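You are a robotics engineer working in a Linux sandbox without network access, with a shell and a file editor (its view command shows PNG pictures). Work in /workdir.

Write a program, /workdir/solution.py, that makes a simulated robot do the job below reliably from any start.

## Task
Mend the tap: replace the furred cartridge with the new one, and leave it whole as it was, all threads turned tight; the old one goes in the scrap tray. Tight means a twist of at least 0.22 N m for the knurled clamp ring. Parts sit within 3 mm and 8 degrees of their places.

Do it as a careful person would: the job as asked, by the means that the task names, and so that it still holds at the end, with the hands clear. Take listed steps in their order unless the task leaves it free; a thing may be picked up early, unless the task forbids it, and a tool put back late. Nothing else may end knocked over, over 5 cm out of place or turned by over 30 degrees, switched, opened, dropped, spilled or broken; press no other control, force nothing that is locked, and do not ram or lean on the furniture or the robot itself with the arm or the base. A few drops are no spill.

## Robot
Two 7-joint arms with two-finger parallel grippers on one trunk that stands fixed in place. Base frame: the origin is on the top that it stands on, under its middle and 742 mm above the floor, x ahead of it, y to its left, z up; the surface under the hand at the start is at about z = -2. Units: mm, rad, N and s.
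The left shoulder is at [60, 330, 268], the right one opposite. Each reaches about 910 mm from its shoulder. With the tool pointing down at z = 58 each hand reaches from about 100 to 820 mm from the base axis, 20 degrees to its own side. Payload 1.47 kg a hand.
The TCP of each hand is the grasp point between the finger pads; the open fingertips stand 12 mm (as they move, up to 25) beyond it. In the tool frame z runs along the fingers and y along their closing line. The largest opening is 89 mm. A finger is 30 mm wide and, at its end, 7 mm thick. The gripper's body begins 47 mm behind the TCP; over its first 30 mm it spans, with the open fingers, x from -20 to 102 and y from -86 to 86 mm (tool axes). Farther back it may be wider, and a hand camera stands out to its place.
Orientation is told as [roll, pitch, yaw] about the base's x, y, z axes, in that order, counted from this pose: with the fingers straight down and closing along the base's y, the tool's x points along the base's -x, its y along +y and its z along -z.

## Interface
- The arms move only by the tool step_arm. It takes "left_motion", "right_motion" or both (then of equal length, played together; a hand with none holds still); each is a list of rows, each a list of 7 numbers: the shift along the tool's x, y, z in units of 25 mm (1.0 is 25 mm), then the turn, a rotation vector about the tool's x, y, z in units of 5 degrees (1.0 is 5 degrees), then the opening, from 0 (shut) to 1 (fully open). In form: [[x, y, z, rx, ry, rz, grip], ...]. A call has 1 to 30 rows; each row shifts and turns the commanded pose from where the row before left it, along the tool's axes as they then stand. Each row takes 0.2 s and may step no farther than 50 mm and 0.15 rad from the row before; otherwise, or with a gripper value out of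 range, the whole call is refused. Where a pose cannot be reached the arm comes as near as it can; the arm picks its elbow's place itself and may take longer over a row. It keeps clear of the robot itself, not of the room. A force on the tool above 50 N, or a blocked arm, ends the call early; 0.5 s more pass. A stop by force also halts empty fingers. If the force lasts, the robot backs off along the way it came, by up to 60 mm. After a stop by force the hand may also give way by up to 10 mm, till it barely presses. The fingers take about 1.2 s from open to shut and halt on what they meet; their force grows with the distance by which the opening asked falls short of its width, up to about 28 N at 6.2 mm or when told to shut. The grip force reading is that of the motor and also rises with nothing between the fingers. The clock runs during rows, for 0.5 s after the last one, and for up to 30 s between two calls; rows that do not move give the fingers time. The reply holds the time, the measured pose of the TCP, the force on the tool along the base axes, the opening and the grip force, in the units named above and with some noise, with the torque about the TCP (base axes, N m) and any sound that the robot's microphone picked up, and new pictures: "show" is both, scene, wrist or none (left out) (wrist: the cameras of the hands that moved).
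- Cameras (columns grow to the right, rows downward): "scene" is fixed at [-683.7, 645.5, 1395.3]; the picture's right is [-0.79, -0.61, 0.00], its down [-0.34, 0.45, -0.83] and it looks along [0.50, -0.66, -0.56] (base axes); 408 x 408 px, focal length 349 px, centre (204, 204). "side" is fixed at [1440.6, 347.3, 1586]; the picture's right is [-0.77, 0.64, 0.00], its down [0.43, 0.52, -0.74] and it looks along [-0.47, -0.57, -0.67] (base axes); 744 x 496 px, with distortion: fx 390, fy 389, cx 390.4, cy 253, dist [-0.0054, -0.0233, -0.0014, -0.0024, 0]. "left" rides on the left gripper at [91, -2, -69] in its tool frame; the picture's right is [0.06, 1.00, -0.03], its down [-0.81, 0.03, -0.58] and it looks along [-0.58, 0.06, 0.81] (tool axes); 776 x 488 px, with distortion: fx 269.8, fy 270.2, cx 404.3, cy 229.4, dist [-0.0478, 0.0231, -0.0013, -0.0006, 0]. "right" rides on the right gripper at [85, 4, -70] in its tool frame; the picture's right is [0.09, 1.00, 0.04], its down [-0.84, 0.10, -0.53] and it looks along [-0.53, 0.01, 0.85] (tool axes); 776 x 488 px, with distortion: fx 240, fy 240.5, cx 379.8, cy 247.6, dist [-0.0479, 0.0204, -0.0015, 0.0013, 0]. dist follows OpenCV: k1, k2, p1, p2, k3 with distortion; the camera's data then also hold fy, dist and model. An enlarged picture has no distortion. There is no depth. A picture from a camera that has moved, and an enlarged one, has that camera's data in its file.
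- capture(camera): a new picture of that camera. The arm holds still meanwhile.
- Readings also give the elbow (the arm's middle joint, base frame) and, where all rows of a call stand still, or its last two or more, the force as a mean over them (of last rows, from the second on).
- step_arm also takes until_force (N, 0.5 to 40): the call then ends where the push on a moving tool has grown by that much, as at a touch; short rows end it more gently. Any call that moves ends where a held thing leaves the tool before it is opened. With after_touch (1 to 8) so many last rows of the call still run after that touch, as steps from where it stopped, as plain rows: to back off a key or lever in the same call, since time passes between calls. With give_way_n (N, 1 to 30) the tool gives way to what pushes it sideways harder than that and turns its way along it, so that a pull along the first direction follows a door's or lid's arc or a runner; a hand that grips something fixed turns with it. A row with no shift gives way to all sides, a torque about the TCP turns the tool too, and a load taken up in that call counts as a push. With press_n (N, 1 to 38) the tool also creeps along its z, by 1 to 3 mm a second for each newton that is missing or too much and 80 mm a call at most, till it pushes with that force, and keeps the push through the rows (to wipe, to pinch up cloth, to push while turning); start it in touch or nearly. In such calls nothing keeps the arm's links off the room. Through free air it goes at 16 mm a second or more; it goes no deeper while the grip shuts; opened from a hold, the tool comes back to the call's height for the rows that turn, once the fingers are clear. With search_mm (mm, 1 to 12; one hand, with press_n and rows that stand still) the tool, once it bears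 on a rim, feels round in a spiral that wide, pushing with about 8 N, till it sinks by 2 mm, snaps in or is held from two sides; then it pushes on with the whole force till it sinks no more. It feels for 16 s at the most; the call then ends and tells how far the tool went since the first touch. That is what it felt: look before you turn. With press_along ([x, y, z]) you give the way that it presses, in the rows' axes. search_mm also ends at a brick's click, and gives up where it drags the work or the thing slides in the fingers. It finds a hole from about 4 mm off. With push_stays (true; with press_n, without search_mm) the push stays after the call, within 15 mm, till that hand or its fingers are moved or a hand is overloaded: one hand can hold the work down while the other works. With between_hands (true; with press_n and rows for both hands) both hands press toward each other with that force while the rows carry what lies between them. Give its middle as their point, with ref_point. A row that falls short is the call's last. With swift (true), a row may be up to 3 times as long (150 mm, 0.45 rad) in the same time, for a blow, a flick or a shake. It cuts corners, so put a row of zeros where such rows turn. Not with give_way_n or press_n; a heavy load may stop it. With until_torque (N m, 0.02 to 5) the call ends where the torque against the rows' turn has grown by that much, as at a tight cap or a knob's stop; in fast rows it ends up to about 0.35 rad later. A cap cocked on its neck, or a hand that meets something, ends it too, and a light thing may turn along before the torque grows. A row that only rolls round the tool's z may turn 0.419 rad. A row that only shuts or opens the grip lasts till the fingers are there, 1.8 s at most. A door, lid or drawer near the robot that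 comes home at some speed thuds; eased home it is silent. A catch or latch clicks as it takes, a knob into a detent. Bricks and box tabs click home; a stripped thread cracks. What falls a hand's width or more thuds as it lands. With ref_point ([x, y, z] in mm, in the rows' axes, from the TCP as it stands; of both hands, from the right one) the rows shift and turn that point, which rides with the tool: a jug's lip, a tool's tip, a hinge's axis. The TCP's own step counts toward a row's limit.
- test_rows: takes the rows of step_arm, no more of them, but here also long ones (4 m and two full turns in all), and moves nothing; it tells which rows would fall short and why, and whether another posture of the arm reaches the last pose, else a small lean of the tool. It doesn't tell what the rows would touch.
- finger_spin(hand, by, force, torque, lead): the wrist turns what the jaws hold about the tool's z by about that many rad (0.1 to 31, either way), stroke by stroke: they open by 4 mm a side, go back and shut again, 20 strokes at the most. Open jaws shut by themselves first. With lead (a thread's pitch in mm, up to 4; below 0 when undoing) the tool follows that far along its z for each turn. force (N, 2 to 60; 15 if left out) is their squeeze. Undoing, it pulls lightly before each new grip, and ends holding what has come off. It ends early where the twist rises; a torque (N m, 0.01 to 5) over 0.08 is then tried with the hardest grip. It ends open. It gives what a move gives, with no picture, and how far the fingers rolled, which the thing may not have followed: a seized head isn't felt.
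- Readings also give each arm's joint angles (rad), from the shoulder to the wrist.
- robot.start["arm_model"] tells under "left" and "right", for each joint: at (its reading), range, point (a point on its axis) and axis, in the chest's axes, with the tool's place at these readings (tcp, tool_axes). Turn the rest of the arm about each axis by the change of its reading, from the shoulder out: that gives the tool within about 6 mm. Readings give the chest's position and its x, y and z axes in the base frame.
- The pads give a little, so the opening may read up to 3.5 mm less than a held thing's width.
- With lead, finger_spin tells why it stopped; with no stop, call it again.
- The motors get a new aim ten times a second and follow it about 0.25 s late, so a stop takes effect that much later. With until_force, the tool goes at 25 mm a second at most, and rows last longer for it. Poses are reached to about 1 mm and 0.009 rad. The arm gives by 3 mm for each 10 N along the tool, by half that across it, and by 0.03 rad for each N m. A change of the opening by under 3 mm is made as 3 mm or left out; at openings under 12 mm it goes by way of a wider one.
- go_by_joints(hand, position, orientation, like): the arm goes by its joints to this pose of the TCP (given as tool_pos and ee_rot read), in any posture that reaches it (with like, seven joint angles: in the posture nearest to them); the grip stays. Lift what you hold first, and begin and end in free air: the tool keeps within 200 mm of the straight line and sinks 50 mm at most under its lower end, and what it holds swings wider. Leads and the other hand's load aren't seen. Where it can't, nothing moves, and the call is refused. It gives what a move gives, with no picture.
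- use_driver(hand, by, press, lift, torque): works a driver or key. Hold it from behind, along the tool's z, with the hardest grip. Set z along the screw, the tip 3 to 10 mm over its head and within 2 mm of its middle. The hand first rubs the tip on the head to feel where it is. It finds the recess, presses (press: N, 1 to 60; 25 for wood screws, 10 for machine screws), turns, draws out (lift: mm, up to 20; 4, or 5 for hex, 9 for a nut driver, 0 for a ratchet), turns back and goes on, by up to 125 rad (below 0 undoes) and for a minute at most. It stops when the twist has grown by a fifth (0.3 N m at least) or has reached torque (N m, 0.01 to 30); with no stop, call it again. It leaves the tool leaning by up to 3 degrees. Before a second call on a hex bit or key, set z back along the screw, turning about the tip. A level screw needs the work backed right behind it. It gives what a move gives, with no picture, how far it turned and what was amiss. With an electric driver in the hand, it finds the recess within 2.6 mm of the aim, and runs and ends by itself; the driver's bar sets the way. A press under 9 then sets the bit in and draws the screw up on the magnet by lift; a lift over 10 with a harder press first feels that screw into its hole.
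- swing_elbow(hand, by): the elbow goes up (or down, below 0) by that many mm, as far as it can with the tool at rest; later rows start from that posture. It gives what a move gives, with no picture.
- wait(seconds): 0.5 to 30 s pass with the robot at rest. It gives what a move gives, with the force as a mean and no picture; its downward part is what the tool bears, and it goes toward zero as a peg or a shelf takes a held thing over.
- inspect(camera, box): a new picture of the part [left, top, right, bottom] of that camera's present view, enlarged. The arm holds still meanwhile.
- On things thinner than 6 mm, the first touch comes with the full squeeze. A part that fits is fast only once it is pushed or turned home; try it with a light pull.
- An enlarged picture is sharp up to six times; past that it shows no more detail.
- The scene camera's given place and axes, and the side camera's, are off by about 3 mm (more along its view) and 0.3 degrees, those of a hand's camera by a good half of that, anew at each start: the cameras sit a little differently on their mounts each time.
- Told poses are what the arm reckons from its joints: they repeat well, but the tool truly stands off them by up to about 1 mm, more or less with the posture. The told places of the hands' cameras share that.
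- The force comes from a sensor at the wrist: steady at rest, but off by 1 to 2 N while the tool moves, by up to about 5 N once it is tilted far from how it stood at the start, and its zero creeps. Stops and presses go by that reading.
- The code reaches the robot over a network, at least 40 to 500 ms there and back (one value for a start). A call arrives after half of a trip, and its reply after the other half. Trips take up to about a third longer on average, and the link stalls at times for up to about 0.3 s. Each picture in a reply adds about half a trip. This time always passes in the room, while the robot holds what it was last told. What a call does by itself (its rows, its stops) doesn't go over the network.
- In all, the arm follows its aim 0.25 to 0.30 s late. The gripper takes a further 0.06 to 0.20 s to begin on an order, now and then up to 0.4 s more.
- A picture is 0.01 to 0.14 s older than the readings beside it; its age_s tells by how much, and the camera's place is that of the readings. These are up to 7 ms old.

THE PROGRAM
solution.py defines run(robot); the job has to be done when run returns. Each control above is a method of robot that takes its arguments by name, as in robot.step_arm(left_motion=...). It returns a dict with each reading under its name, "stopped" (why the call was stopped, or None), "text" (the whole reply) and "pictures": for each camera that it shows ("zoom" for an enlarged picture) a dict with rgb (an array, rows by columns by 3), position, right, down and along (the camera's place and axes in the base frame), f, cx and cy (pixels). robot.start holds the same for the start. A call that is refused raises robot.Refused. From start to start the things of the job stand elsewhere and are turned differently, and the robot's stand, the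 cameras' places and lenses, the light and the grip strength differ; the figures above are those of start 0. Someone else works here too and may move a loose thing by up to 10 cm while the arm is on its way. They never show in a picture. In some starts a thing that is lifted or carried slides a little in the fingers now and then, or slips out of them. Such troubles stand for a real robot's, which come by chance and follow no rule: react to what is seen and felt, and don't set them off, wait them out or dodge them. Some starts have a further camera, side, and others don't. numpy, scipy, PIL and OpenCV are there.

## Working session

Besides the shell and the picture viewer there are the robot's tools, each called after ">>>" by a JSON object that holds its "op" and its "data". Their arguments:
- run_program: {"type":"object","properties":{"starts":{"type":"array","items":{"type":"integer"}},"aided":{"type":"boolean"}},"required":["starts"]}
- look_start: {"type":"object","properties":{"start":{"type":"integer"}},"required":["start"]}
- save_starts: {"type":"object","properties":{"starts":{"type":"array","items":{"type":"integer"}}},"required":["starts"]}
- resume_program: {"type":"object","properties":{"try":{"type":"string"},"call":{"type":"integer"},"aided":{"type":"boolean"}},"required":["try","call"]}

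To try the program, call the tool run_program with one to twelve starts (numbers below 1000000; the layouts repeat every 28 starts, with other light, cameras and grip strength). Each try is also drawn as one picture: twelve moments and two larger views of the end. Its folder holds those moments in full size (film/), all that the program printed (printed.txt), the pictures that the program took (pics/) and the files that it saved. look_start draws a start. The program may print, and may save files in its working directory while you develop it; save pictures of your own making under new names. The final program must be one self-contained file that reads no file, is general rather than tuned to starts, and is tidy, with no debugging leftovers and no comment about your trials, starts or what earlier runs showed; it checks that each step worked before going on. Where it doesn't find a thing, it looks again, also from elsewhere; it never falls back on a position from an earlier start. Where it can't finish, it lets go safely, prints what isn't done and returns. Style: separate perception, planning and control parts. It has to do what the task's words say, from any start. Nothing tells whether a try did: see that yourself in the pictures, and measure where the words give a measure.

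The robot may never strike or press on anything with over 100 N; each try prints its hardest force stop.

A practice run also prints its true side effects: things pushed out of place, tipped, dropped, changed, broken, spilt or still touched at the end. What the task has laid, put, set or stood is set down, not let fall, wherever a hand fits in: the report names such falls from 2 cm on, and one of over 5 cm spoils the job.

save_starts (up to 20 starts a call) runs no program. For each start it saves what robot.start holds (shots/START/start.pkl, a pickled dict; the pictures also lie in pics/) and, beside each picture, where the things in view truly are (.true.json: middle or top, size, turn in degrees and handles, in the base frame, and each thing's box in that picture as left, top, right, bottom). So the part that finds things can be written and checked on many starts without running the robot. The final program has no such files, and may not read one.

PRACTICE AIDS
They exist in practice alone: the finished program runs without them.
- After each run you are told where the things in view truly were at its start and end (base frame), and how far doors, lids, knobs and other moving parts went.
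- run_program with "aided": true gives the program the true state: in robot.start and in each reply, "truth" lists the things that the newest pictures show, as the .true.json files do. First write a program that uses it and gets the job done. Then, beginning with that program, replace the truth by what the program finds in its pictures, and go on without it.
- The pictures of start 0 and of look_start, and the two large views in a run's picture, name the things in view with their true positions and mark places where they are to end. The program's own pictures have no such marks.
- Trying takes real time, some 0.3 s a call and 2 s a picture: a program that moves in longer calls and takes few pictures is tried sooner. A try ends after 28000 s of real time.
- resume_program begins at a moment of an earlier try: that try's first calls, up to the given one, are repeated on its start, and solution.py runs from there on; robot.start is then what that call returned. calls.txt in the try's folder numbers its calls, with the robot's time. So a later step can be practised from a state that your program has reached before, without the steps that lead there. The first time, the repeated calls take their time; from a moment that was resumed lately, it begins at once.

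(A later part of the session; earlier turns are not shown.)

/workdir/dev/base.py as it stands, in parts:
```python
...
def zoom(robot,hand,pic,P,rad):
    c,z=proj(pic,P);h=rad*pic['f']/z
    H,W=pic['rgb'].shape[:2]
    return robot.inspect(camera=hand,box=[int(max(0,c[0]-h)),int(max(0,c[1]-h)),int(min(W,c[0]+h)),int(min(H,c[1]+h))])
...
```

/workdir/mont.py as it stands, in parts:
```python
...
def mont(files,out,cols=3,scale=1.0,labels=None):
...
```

```bash
cd /workdir && cat dev/log.py && cat dev/stat2.py && cat dev/stat1.py && cat mont.py && ls runs
```

```text
class Spy:
    """Development only: logs calls, keeps camera data and truth."""
    def __init__(s,robot):
        import pickle
        s.r=robot;s.start=robot.start;s.Refused=robot.Refused;s.n=0;s.meta=[];s.tag='';s.read=dict(robot.start);s.truth={};s.f=open('log.txt','w')
        s.take(robot.start);s.t0=__import__('time').time()
    def take(s,r):
        s.seen={}
        for t in r.get('truth',[]) or []:
            s.seen[t['name']+(' top' if 'top' in t else '')]=t
        s.truth.update(s.seen)
    def note(s,*a):
        print('#',*a,file=s.f,flush=True)
    def __getattr__(s,name):
        def call(**k):
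            import pickle
            r=getattr(s.r,name)(**k);s.n+=1
            if name=='inspect':
                s.take(r);h=k['camera'];p=r['pictures']['zoom']
                s.meta.append(dict(n=s.n,tag=s.tag,hand=h,pos=s.read.get(h+'_tool_pos'),rot=s.read.get(h+'_ee_rot'),width=s.read.get(h+'_width'),truth=s.seen,cam={a:b for a,b in p.items() if a!='rgb'}))
                pickle.dump(s.meta,open('meta.pkl','wb'))
                print(s.n,'PIC',len(s.meta)-1,h,s.tag,'rt',int(__import__('time').time()-s.t0),file=s.f,flush=True)
            elif name=='test_rows':
                print(s.n,'test',r['text'][:160],file=s.f,flush=True)
            elif 'clock' in r:
                s.read.update(r)
                h=k.get('hand') or ('left' if 'left_motion' in k else 'right')
                o={a:b for a,b in k.items() if not a.endswith('motion') and a!='hand'}
                ex=[l for l in r['text'].split('\n') if not l.startswith(('left_','right_','clock','chest')) and 'joints allow' not in l and 'so far' not in l]
                if 'leant' in r['text']: print('LEANT',s.n,ex)
                e=np.degrees(r[h+'_ee_rot']).round(1).tolist()
                print(s.n,r['clock'],h[0],name if name!='step_arm' else len(k[h+'_motion']),r[h+'_tool_pos'],e,'F',r[h+'_ft_force'],'T',r[h+'_torque'],'w',r[h+'_width'],r[h+'_gripper_force'],'el',int(r[h+'_elbow'][2]),o or '',' | '.join(ex)[:300],file=s.f,flush=True)
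            return r
        return call

def run(robot):
    import time;t0=time.time()
    robot=Spy(robot)
    try: main(robot)
    except Trouble as e: print('TROUBLE',e)
    print('real',int(t0%100000),int(time.time()-t0))
def main(robot):
    rd=dict(robot.start);arms={h:Arm(robot,h,rd) for h in SHOULDER}
    T=robot.truth;s=T['mixer tap']['size'][0]/250;z0=T['mixer tap']['foot_top_z'][0];D=np.array(T['tap dome']['centre']);ty=math.radians(T['tap dome']['yaw'])
    mount={}
    for h,a in arms.items():
        p=robot.start['pictures'][h];mount[h]=a.pose.inverse()@Pose(p['position'],np.c_[p['right'],p['down'],p['along']])
    def look(a,P,f,tag):
        robot.tag=tag;p=robot.start['pictures'][a.hand];c=(a.pose@mount[a.hand]).inverse().apply(P)
        k=np.clip(f/p['f'],1,6);size=np.array([776,488.]);uv=np.array([p['cx'],p['cy']])+p['f']*c[:2]/c[2]
        lo=np.clip(uv-size/k/2,0,size-size/k);robot.inspect(camera=a.hand,box=[int(v) for v in (*lo,*(lo+size/k))])
    P=lambda p,yaw,pitch=0.:Pose(np.array(p,float),tool_axes(yaw,pitch))
    order=sorted(arms,key=lambda h:-abs(arms[h].p[1]))
    for h in order:
        a=arms[h];sg=1 if h=='left' else -1;a.go(P([330,sg*420,520],math.pi,.2));a.raise_elbow()
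    h0=min(arms,key=lambda h:abs(apart(D,SHOULDER[h])-380))
    for h in sorted(arms,key=lambda h:h==h0):
        a=arms[h];sg=1 if h=='left' else -1
        for q,pit in(((330,420),.2),((440,250),.3),((330,80),.2)):
            a.go(P([q[0],sg*q[1],520],math.pi,pit));look(a,(a.pose@mount[h]).p+a.pose.R@[-160,0,500],380,'survey')
        if h!=h0: a.go(P([330,sg*690,420],outward(h,np.array([330,sg*690]))))
    a=arms[h0];yl=ty if abs(wrap(ty-outward(h0,D)))<1.57 else ty+math.pi;y0=outward(h0,D)
    top=z0+208*s;L=at_height(D,top)
    a.go(P(at_height(D,380),y0))
    for rel,back,up in((-1.5,60,90),(-1.5,-10,60),(0,40,60),(1.5,-10,60),(1.5,60,90)):
        a.go(P(L+back*heading(y0+rel)+up*UP,y0+rel));look(a,L,1100,'calib')
    for n,zb,w in(('lever',183.9,42.1),('dome',152,53.7)):
        g=P(at_height(D,z0+(zb+3)*s+fingertip(w*s)),yl);hv=P(g.p+50*UP,yl)
        a.go(P(at_height(D,300),yl),hv,width=w*s+22);a.settle(hv);look(a,g.p-10*UP,700,'near '+n);a.lower(g.p[2],8,5);a.grip(w*s);a.bear(0);z=a.p[2];fs=[];a.heard=''
        a.bear(2.5)
        for i in range(14):
            fs.append(round(-a.bear(1.),1))
            if a.p[2]>z+3: break
        print(n,'s',s,'tip force',round(20.4*s**3,1),'max',max(fs),a.heard,'grip',a.reading('gripper_force'))
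        if not a.heard:
            a.nudge((z+3-a.aim.p[2])*UP,mm=2);print('  back',a.force,a.p[2]-z)
            a.nudge(18*UP,mm=25);print('  tug',a.heard,a.force,a.p[2]-z)
            if not a.heard: look(a,a.p,400,'x');print(T['mixer tap'],T['tap lever']);return
        a.go(P(at_height(D,300),yl));look(a,a.p-15*UP,600,'held '+n);print('  tap moved',np.array(T['mixer tap']['centre'])-[t for t in robot.start['truth'] if t['name']=='mixer tap'][0]['centre'],'tilt',T['tap '+n]['tilt'])
        u=1 if T['new cartridge']['centre'][1]>D[1] else -1
        q=np.array([380,D[1]+u*(280 if n=='lever' else 180),0]);yp=u*math.pi/2+yl-ty if n=='lever' else outward(h0,q)
        if abs(wrap(yp-outward(h0,q)))>2.6: yp=outward(h0,q)+2.5*np.sign(wrap(yp-outward(h0,q)))
        try:
            a.go(P(at_height(q,300),yp),P(at_height(q,55),yp));a.tare();a.lower(z0+15,4);a.set_jaws(w*s+22);a.go(P(a.p+50*UP,yp));look(a,at_height(q,10),700,'near '+n);a.go(P(at_height(q,300),yp));look(a,at_height(q,10),700,'far '+n)
        except Dropped:
            print('dropped',n,a.p);a.wait(2);q=a.p;a.go(P(at_height(q,420),outward(h0,q)),width=89);look(a,at_height(q,0),300,'lost '+n);print(robot.seen.get('tap '+n));return

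# quick aided pipeline, to learn forces and troubles
class Lost(Exception): pass
def run(robot):
    robot=Spy(robot)
    try: main(robot)
    except Lost as e: print('LOST',e)
def main(robot):
    T=robot.truth;s=T['mixer tap']['size'][0]/250;z0=T['mixer tap']['foot_top_z'][0]
    D=np.array(T['tap dome']['centre']);C=T['new cartridge']['centre'];Y=T['scrap tray top']['top']
    def cost(h): 
        sh=np.array([60,330 if h=='left' else -330]);rs=[np.linalg.norm(np.array(q[:2])-sh) for q in (D,C,Y)]
        return sum(max(0,200-r)*3+max(0,r-620) for r in rs)+.01*rs[0]
    h=min(('left','right'),key=cost);sg=1 if h=='left' else -1
    a=Arm(robot,h);o=Arm(robot,'left' if h=='right' else 'right')
    go(o,[330,-sg*690,420],-sg*0.93+math.pi);a.last=o.last
    pic0=robot.start['pictures'][h];R=a.rot
    cam={k:R.T@pic0[k] for k in('right','down','along')};cp=R.T@(pic0['position']-a.pos)
    def look(P,rad,tag):
        robot.tag=tag;pic=dict(pic0,position=a.pos+a.rot@cp,**{k:a.rot@v for k,v in cam.items()});zoom(robot,h,pic,P,rad)
    N=dict(lever='tap lever',dome='tap dome',ring='knurled clamp ring',old='furred cartridge',new='new cartridge')
    W=dict(lever=42.1,dome=53.7,ring=46.5,old=22.8,new=22.8);G=dict(lever=3,dome=3,ring=1.5,old=36.5,new=36.5)
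    seat=dict(lever=183.9,dome=152,ring=155,old=131.3,new=131.3)
    def where(n):
        t=T[N[n]];y=math.radians(t['yaw']);c=np.array(t['centre'],float);c[2]=t['foot_top_z'][0]
        if n=='lever': c-=39.3*s*np.array([math.cos(y),math.sin(y),0])
        if n in('old','new'): c-=1.35*s*np.array([-math.sin(y),math.cos(y),0])
        return c,y
    safe=z0+218*s+70
    def Z(p,z): return np.array([p[0],p[1],z])
    def off(n): return G[n]*s+tip(W[n]*s)
    def out(p): return az(a,p)+math.pi
    def check(n,tag):
        if abs(a.width-W[n]*s)>2.5:
            print('lost',n,tag,a.pos,a.width,a.last['stopped'])
            a.last=robot.wait(seconds=2);a.sync();p=a.pos
            go(a,Z(p,safe+60),g=1);look(Z(p,0),300,'lost '+n);print(robot.seen.get(N[n]))
            c=np.array(T[N[n]]['centre']);go(a,Z(c,safe),out(c));look(c,90,'lost '+n)
            raise Lost(n)
    def mv(n,p,yaw=None,**k):
        for i in range(3):
            go(a,p,yaw,**k)
            if n: check(n,'move')
            if not a.last['stopped'] or k.get('until_force'): return
            print('stopped',n,a.last['stopped'][:200])
        raise Lost('blocked')
    def fin(n,p,yaw,**k):
        mv(n,p,yaw,**k);g=a.g;a.sync();a.g=g;a.move(p,down(yaw),still=1)
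    def step(dz):
        f=F(a)-f0;lat=np.clip(0.13*f[:2],-1,1)*(np.linalg.norm(f[:2])>.8)
        a.move(a.p+[*lat,dz],still=2);return (F(a)-f0)[2]
    def inhand(n,tag):
        look(a.pos-[0,0,15],50,'held '+n);c,y=where(n)
        print('  in hand',n,tag,(a.rot.T@(c-a.pos)-[0,0,off(n)]).round(1),'tilt',T[N[n]]['tilt'])
    def take(n,yaw=None):
        nonlocal f0
        c,y=where(n)
        if yaw is None: yaw=out(c)
        mv(None,Z(a.pos,max(safe,a.pos[2])));mv(None,Z(c,safe),yaw,g=min(1,(W[n]*s+22)/89));look(c,130,'far '+n)
        for i in range(6):
            fin(None,c+[0,0,off(n)+50],yaw);look(c+[0,0,G[n]+10],60,'near '+n);c2,y2=where(n);d=np.linalg.norm(c2-c);c=c2;yaw+=wrap(y2-y);y=y2
            if d<2: break
            print('moved',n,round(d))
        f0=F(a);mv(None,c+[0,0,off(n)],yaw,step=10,until_force=8);a.grip(0);check(n,'grip');return yaw,y
    def park(n,p,yaw,z):
        mv(n,Z(a.pos,safe),step=25);inhand(n,'lifted');mv(n,Z(p,safe),yaw);mv(n,Z(p,z+off(n)+30));inhand(n,'low')
        mv(n,Z(p,z+off(n)-8),step=2.5,until_force=4);a.grip(W[n]*s+20);mv(None,a.pos+[0,0,50],step=20);look(Z(p,z+15),60,'near '+n)
    f0=F(a);ty=math.radians(T['tap dome']['yaw'])
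    u=1 if C[1]>D[1] else -1
    spots=[]
    for y in np.arange(D[1]+u*110,D[1]+u*500,u*20.):
        for x in (430,340):
            p=np.array([x,y,0]);sh=np.array([60,sg*330])
            if all(np.linalg.norm(p[:2]-np.array(q[:2]))>r for q,r in [(D,170),(C,115),(Y,140),(T['mixer tap']['centre'],190)]+[(q,115) for q in spots]) and 200<np.linalg.norm(p[:2]-sh)<665: spots.append(p)
    print(h,'s',s,'spots',[q[:2].tolist() for q in spots[:3]])
    spot=dict(dome=spots[0],ring=spots[1],lever=spots[2])
    # calibration views
    L=where('lever')[0]+[0,0,24*s];mv(None,Z(L,safe+60),out(L))
    for rel,pit in((-1.5,0),(-1.5,.5),(0,.5),(0,-.2),(1.5,0),(1.5,.5)):
        p,R=aim(a,(cp,cam['along']),L,out(L)+rel,pit,190);p[2]=max(p[2],L[2]+65);go(a,p,out(L)+rel,pit)
        if a.last['stopped']: print('calib',rel,pit,a.last['stopped'][:150])
        look(L,55,'calib')
    mv(None,Z(L,safe),out(L))
    yl=ty if abs(wrap(ty-out(D)))<1.57 else ty+math.pi;flip=yl-ty
    def pull(n):
        z=a.pos[2];fm=0
        for i in range(22):
            f=step(1.5 if n!='old' else 3);fm=min(fm,f);check(n,'pull')
            if a.pos[2]>z+8 and f>-2.5: break
        print('pull',n,round(fm,1),'grip',a.last[h+'_gripper_force'])
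    take('lever',yl);pull('lever');park('lever',spot['lever'],u*math.pi/2+(0 if flip==0 else math.pi) if abs(wrap(u*math.pi/2+flip-out(spot['lever'])))<2.7 else u*math.pi/2+flip+u*.6,z0)
    take('dome');pull('dome');park('dome',spot['dome'],out(spot['dome']),z0)
    c=where('ring')[0];y0=out(c);take('ring',y0)
    for i in range(2): step(0)
    cen=a.pos;tot=0
    for k in range(12):
        a.grip(W['ring']*s+10);a.sync();fin(None,cen,y0-1.3,g=(W['ring']*s+10)/89);a.grip(0);step(0);step(0);cen=a.pos
        if k==0:
            tq=[]
            for i in range(8): roll(a,-.02);tq.append(a.last[h+'_torque'][2])
            print('break',tq)
        roll(a,-2.6,-1.1,step=.2,give_way_n=3);tot+=2.6;check('ring','turn');cen[2]=a.pos[2]
        f=step(2)
        if f>-2.5:
            f=step(2)
            if f>-2.5: break
            step(-2)
        step(-2)
    print('ring off after',round(tot,1),'rise',round(cen[2]-c[2]-off('ring'),1));step(3);step(3)
    park('ring',spot['ring'],out(spot['ring']),z0)
    take('old');pull('old');park('old',Y,out(Y),z0+4)
    c,cy=where('new')
    best=min(np.arange(0,6.28,.1),key=lambda y:wrap(y-out(c))**2*2+wrap(y+ty-cy-out(D))**2)
    mv(None,Z(a.pos,safe));mv(None,Z(c,safe),out(c),g=1)
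    p,R=aim(a,(cp,cam['along']),c+[0,0,50],out(c),.5,220);go(a,p,out(c),.5);look(c+[0,0,45],50,'top new');go(a,Z(p,safe),out(c))
    def axis():
        t=T['mixer tap'];y=math.radians(t['yaw']);return np.array(t['centre'])-67.1*s*np.array([math.cos(y),math.sin(y),0]),y
    def bring(n,yaw,gap):
        nonlocal f0
        mv(n,a.pos+[0,0,25],step=8);mv(n,Z(a.pos,safe));inhand(n,'lifted');A,_=axis();mv(n,Z(A,safe),yaw);look(Z(A,z0+170*s),45,'tap before '+n)
        A=cen if n=='new' else where('new')[0]
        zs=z0+seat[n]*s+off(n);fin(n,Z(A,zs+gap*s+8),yaw);inhand(n,'over tap');f0=F(a);return zs
    def pushin(n,fmax,zmin):
        for i in range(30):
            f=step(-2.5)
            if 'snap' in a.last['text']: print('snap',n,round(f,1),'before',round(fp,1) if i else 0);return True
            fp=f
            if f>fmax or a.pos[2]<zmin: print('push',n,round(f,1),'left',round(a.pos[2]-zmin,1));return False
    def release(n):
        a.move(a.pos,still=1);a.grip(W[n]*s+20);mv(None,a.pos+[0,0,55],step=20);look(Z(a.pos,z0+175*s),55,'near '+n);c,y=where(n)
        print('  fitted',n,round(c[2]-z0-seat[n]*s,1),T[N[n]]['tilt'])
    def press(n,w,top):
        nonlocal f0
        p=a.pos;a.grip(w);f0=F(a);mv(None,Z(p,z0+top*s+tip(w)-3),step=4,until_force=4);pushin(n,42,0);a.move(a.pos+[0,0,50]);a.grip(89);look(Z(a.pos,z0+185*s),55,'near '+n)
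        print('  pressed',n,round(where(n)[0][2]-z0-seat[n]*s,1))
    yaw,cy=take('new',best);zs=bring('new',yaw+axis()[1]-cy,34);mv('new',Z(a.pos,zs),step=3,until_force=4);pushin('new',27,zs-1.5);release('new')
    take('ring');zs=bring('ring',y0+1.3,44);mv('ring',Z(a.pos,zs),step=3,until_force=4);print('ring rests',round(a.pos[2]-zs,1));cen=a.pos
    for k in range(14):
        roll(a,2.6,step=.15,until_torque=.15,press_n=4,give_way_n=3);check('ring','screw')
        if a.last['stopped']: break
        cen=(cen+a.pos)/2;cen[2]=a.pos[2];a.grip(W['ring']*s+10);a.sync();fin(None,cen,y0+1.3,g=(W['ring']*s+10)/89);a.grip(0);cen=a.pos
    tq=[]
    for i in range(15):
        roll(a,.02);tq.append(a.last[h+'_torque'][2])
        if tq[-1]>.36: break
    print('strokes',k,tq);release('ring')
    take('dome');zs=bring('dome',y0,47);mv('dome',Z(a.pos,zs),step=3,until_force=4);ok=pushin('dome',12,zs-2);release('dome');press('dome',27*s,181)
    c,y=where('lever');yaw=y if abs(wrap(y-out(c)))+abs(wrap(ty-out(D)))<3.14 else y+math.pi
    yaw,y=take('lever',yaw);zs=bring('lever',yaw-y+where('new')[1],15);mv('lever',Z(a.pos,zs),step=3,until_force=4);ok=pushin('lever',12,zs-2);release('lever');press('lever',0,208)
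    print('DONE')
import sys,cv2,numpy as np
def mont(files,out,cols=3,scale=1.0,labels=None):
    ims=[]
    for i,f in enumerate(files):
        im=cv2.imread(f) if isinstance(f,str) else f.copy()
        if scale!=1: im=cv2.resize(im,None,fx=scale,fy=scale,interpolation=cv2.INTER_AREA if scale<1 else cv2.INTER_CUBIC)
        t=labels[i] if labels else ('/'.join(f.split('/')[-3:]).replace('pics/','') if isinstance(f,str) else str(i))
        cv2.putText(im,t,(3,14),0,0.45,(0,255,255),1)
        ims.append(im)
    h=max(i.shape[0] for i in ims);w=max(i.shape[1] for i in ims)
    rows=(len(ims)+cols-1)//cols
    M=np.zeros((rows*h,cols*w,3),np.uint8)
    for k,i in enumerate(ims): M[k//cols*h:k//cols*h+i.shape[0],k%cols*w:k%cols*w+i.shape[1]]=i
    cv2.imwrite(out,M)
if __name__=='__main__':
    mont(sys.argv[4:],sys.argv[1],int(sys.argv[2]),float(sys.argv[3]))
003_start0
004_start0
005_start0
006_start0
007_start0
008_start0
009_start0
010_start0
011_start0
012_start0
013_start0
014_start1
016_start1
016_start3
016_start4
016_start5
017_start5
018_start12
018_start14
018_start18
018_start2
018_start3
018_start31
018_start6
018_start8
```

```bash
cd /workdir && ls runs/018_start2/pics | head -60; python3 mont.py v/a.png 3 0.65 $(ls runs/018_start2/pics/*zoom.png | head -12); python3 mont.py v/b.png 3 0.65 $(ls runs/018_start6/pics/*zoom.png | head -12); python3 - <<'E'
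import pickle
m=pickle.load(open('runs/018_start2/meta.pkl','rb'))
print(m[7])
E
```

```text
000_left.json
000_left.png
000_right.json
000_right.png
000_scene.json
000_scene.png
000_side.json
000_side.png
008_zoom.json
008_zoom.png
010_zoom.json
010_zoom.png
013_zoom.json
013_zoom.png
016_zoom.json
016_zoom.png
019_zoom.json
019_zoom.png
021_zoom.json
021_zoom.png
025_zoom.json
025_zoom.png
027_zoom.json
027_zoom.png
029_zoom.json
029_zoom.png
032_zoom.json
032_zoom.png
034_zoom.json
034_zoom.png
041_zoom.json
041_zoom.png
051_zoom.json
051_zoom.png
059_zoom.json
059_zoom.png
061_zoom.json
061_zoom.png
070_zoom.json
070_zoom.png
081_zoom.json
081_zoom.png
087_zoom.json
087_zoom.png
089_zoom.json
089_zoom.png
{'n': 22, 'tag': 'calib', 'hand': 'right', 'pos': [256.7, -35.5, 259.5], 'rot': [-0.005, 0.0, 2.653], 'width': 88.9, 'truth': {'mixer tap': {'name': 'mixer tap', 'centre': [283.0, -88.0, 76.0], 'size': [245.0, 160.0, 162.0], 'yaw': -59.0, 'tilt': 0, 'foot_top_z': [-5.0, 157.0]}, 'new cartridge': {'name': 'new cartridge', 'centre': [222.0, 300.0, 39.0], 'size': [33.0, 35.0, 66.0], 'yaw': -24.0, 'tilt': 0, 'foot_top_z': [6.0, 72.0]}, 'tap dome': {'name': 'tap dome', 'centre': [248.0, -31.0, 158.0], 'size': [53.0, 53.0, 28.0], 'yaw': -59.0, 'tilt': 0, 'foot_top_z': [144.0, 172.0]}, 'tap lever': {'name': 'tap lever', 'centre': [269.0, -64.0, 192.0], 'size': [118.0, 41.0, 33.0], 'yaw': -59.0, 'tilt': 0, 'foot_top_z': [175.0, 208.0]}, 'scrap tray top': {'name': 'scrap tray', 'top': [189.0, 507.0, -1.0], 'size': [130.0, 105.0], 'yaw': -64.0}, 'tap leaflet': {'name': 'tap leaflet', 'centre': [638.0, -15.0, 128.0], 'size': [420.0, 193.0, 265.0], 'yaw': -89.0, 'tilt': 0, 'foot_top_z': [-5.0, 260.0]}, 'cartridge stand': {'name': 'cartridge stand', 'centre': [223.0, 301.0, 5.0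], 'size': [85.0, 85.0, 19.0], 'yaw': -79.0, 'tilt': 0, 'foot_top_z': [-5.0, 14.0]}}, 'cam': {'position': array([337.8, -76. , 325. ]), 'right': array([-0.4537, -0.8901,  0.0434]), 'down': array([-0.7188,  0.3943,  0.5726]), 'along': array([-0.5268,  0.2287, -0.8186]), 'f': 1096.3, 'cx': 421.2, 'cy': 176.5, 'age_s': 0.039}}
```

View /workdir/v/a.png

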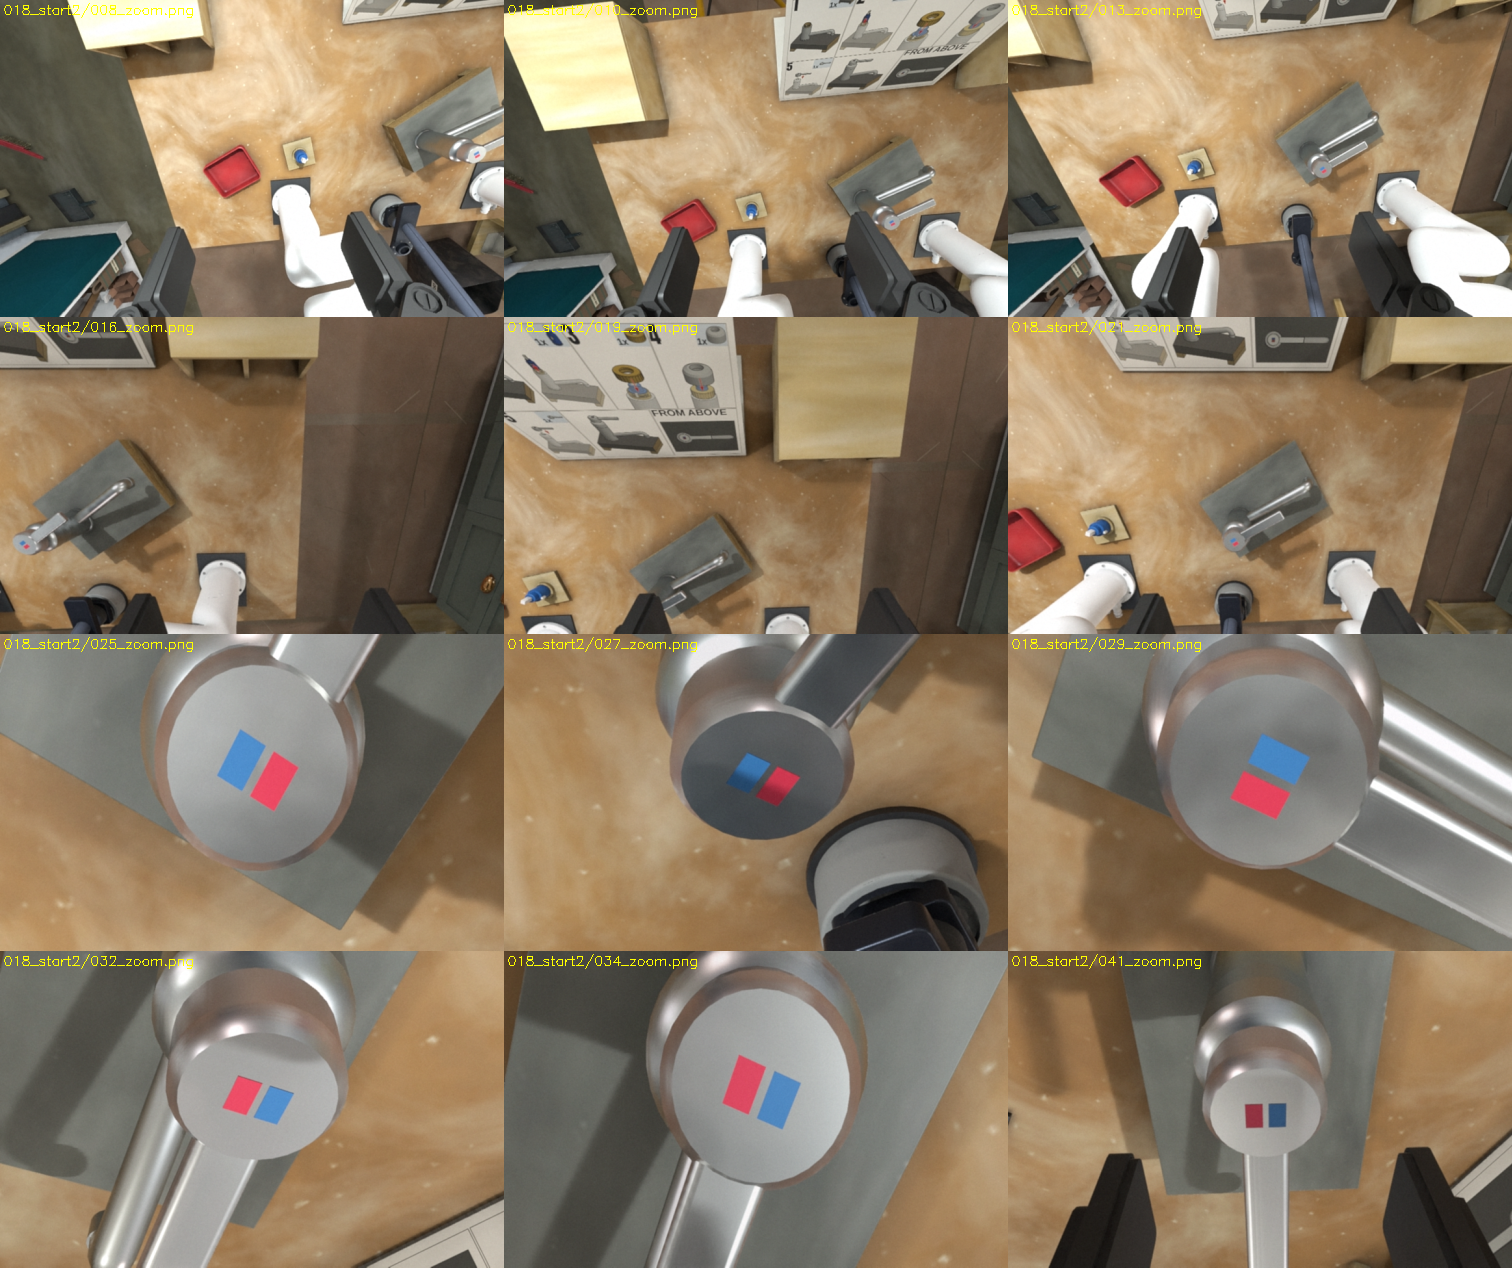

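View /workdir/v/b.png

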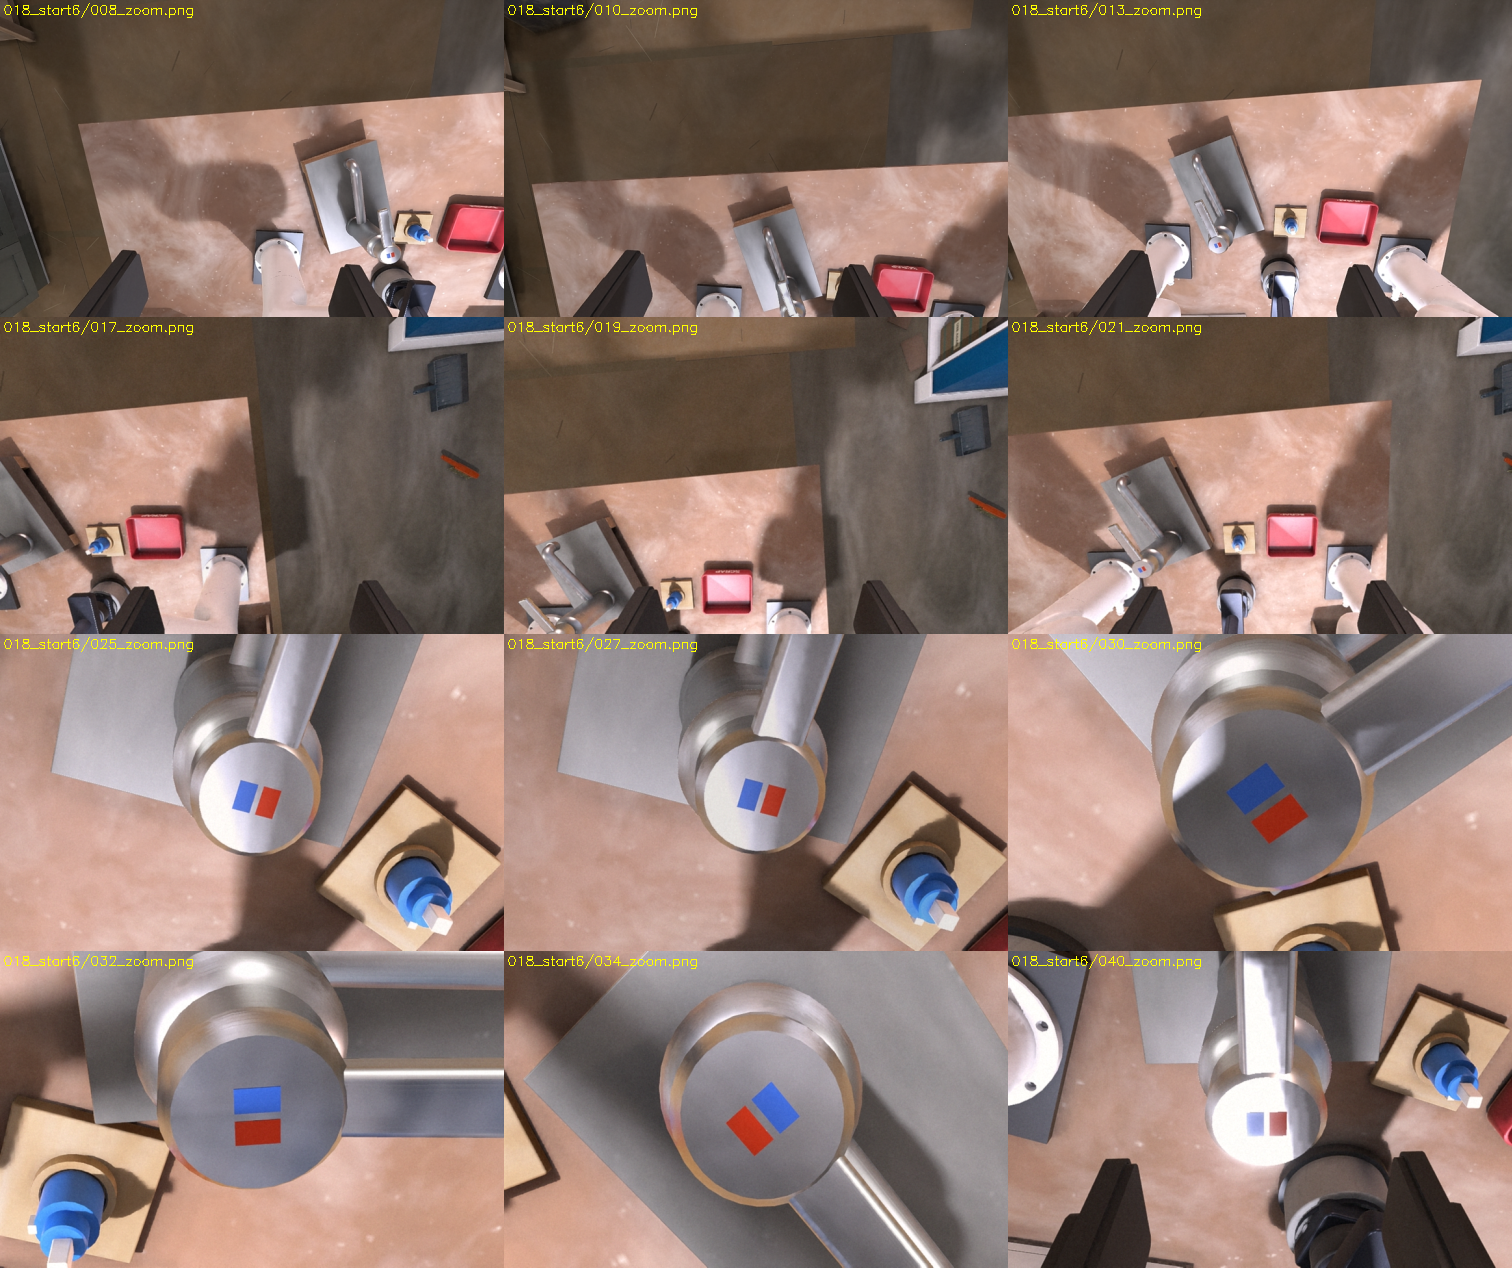

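```bash
cd /workdir && cat > dev/data.py <<'E'
import pickle,glob,cv2,numpy as np
def load(run):
    m=pickle.load(open(f'/workdir/runs/{run}/meta.pkl','rb'));fs=sorted(glob.glob(f'/workdir/runs/{run}/pics/*zoom.png'))
    for i,(a,f) in enumerate(zip(m,fs)): a['file']=f;a['i']=i;a['run']=run
    return [a for a in m if 'file' in a]
E
python3 - <<'E'
import sys;sys.path.insert(0,'dev')
from data import *
from mont import mont
for r,o in(('016_start3','a'),('016_start4','b')):
    m=[a for a in load(r) if a['tag']!='calib']
    print(len(m))
    mont([a['file'] for a in m],f'v/{o}.png',7,0.36,[f"{a['i']} {a['tag']}" for a in m])
E
grep -n -B1 -A3 "PIC 6 " runs/018_start6/log.txt
```

```text
47
47
19-19 34.6 r 12 [161.3, 153.7, 337.9] [-0.2, -0.2, -142.7] F [0.1, 0.2, 0.1] T [-0.04, 0.01, 0.0] w 88.8 0.1 el 556  right hand out of reach, approached as far as the arm can: row 6 (row 6: the arm would meet the other arm; short by 7.0 mm and 0.087 rad)
20:20 PIC 6 right calib rt 26
21-21 35.7 r 7 [161.5, 153.9, 337.0] [-0.2, -0.2, -143.1] F [0.2, 0.0, -0.3] T [0.0, 0.03, 0.0] w 88.8 0.1 el 556  right hand out of reach, approached as far as the arm can: row 1 (row 1: the arm would meet the other arm; short by 12.0 mm and 0.105 rad)
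22-22 PIC 7 right calib rt 27
23-23 37.8 r 6 [178.3, 109.8, 253.5] [0.0, 0.1, -104.8] F [-0.1, -0.1, -0.1] T [0.02, -0.02, 0.0] w 88.8 0.1 el 562  
```

View /workdir/v/a.png

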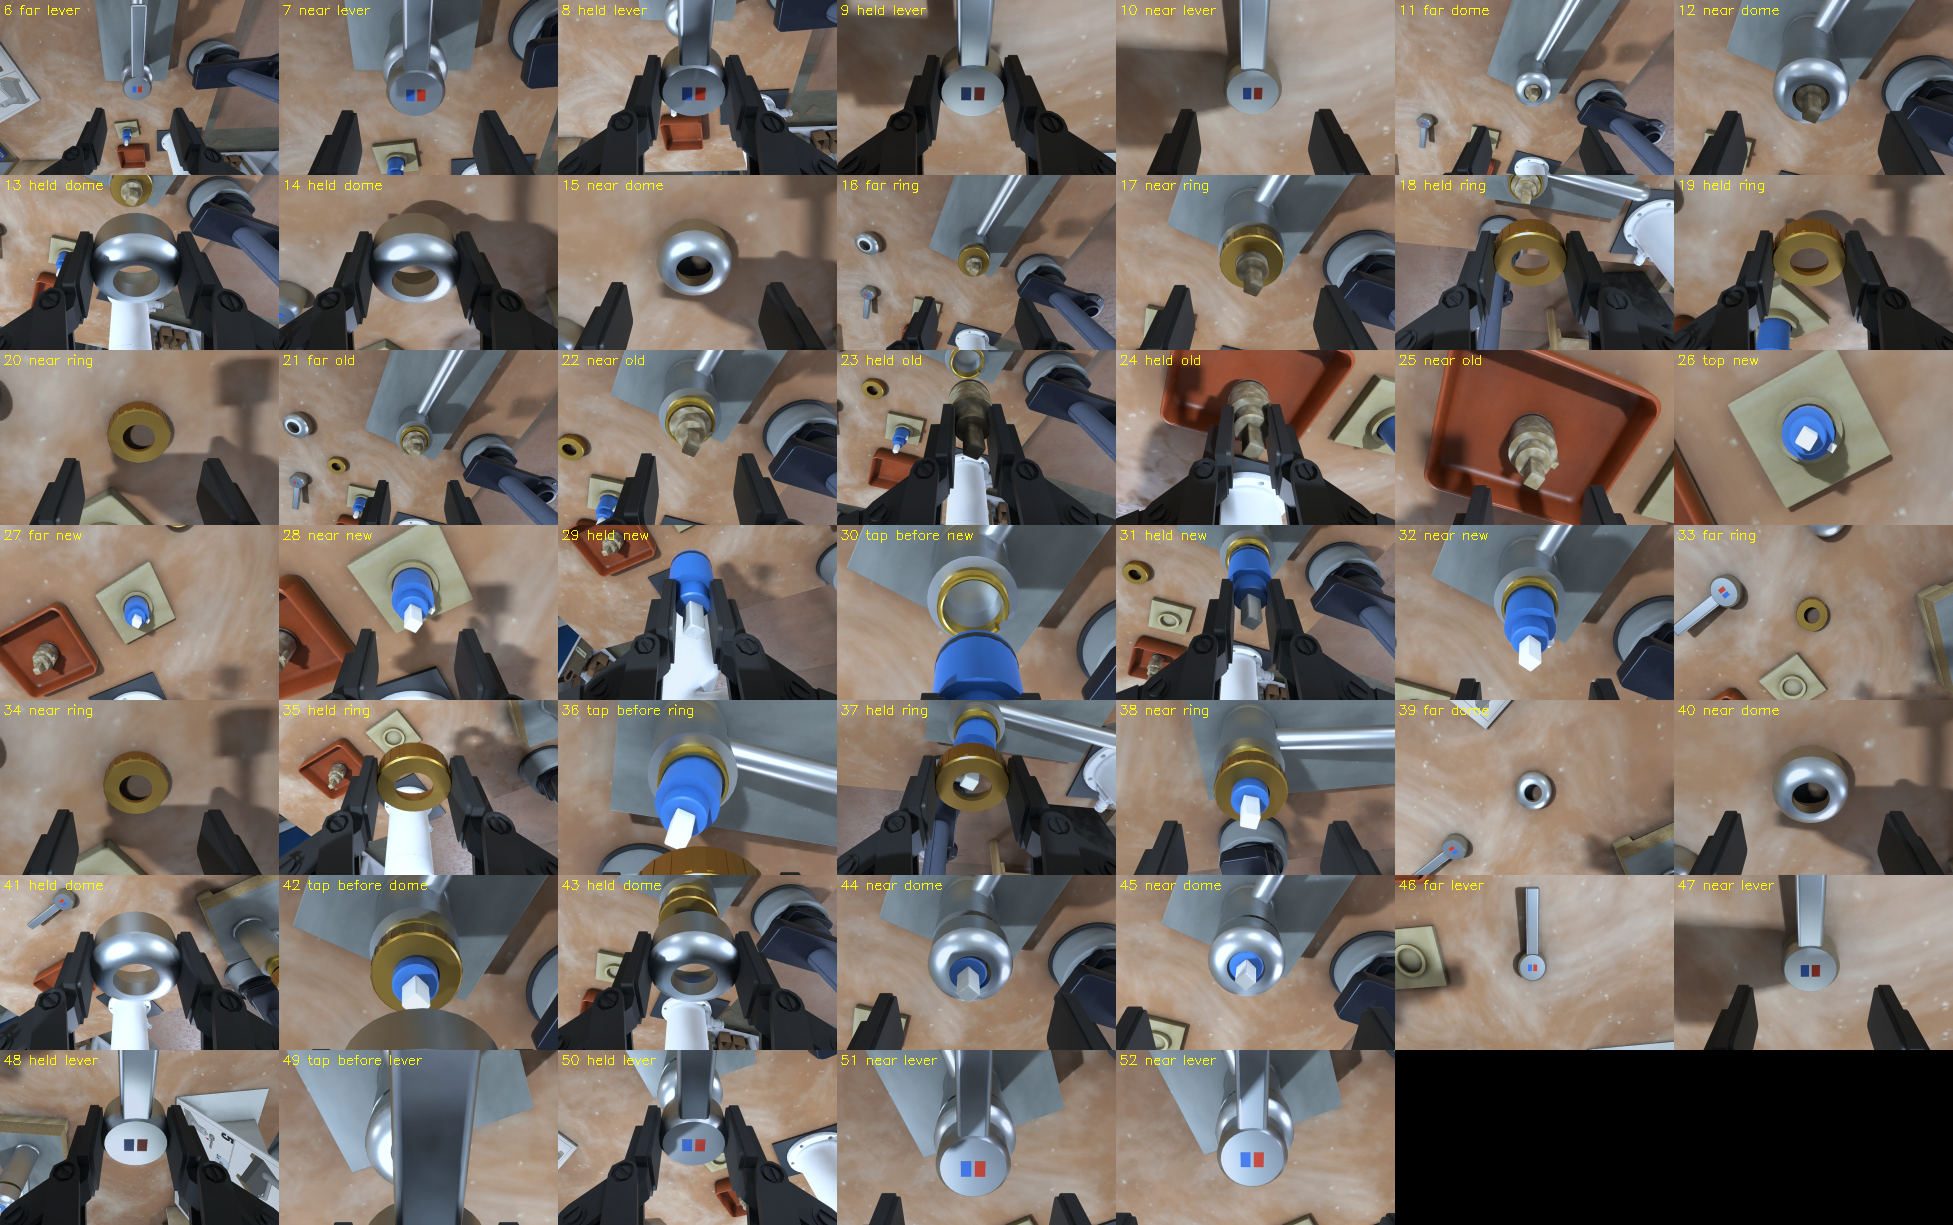

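```bash
cd /workdir && python3 - <<'E'
import sys;sys.path.insert(0,'dev')
from data import *
from mont import mont
m=load('016_start4')
ids=[9,14,19,26,29,30,32,36,38,42,45,3]
ims=[cv2.imread(m[i]['file'])[:,150:626] for i in ids]
mont(ims,'v/a.png',4,1,[f"{i} {m[i]['tag']}" for i in ids])
E
```

```text
(no output)
```

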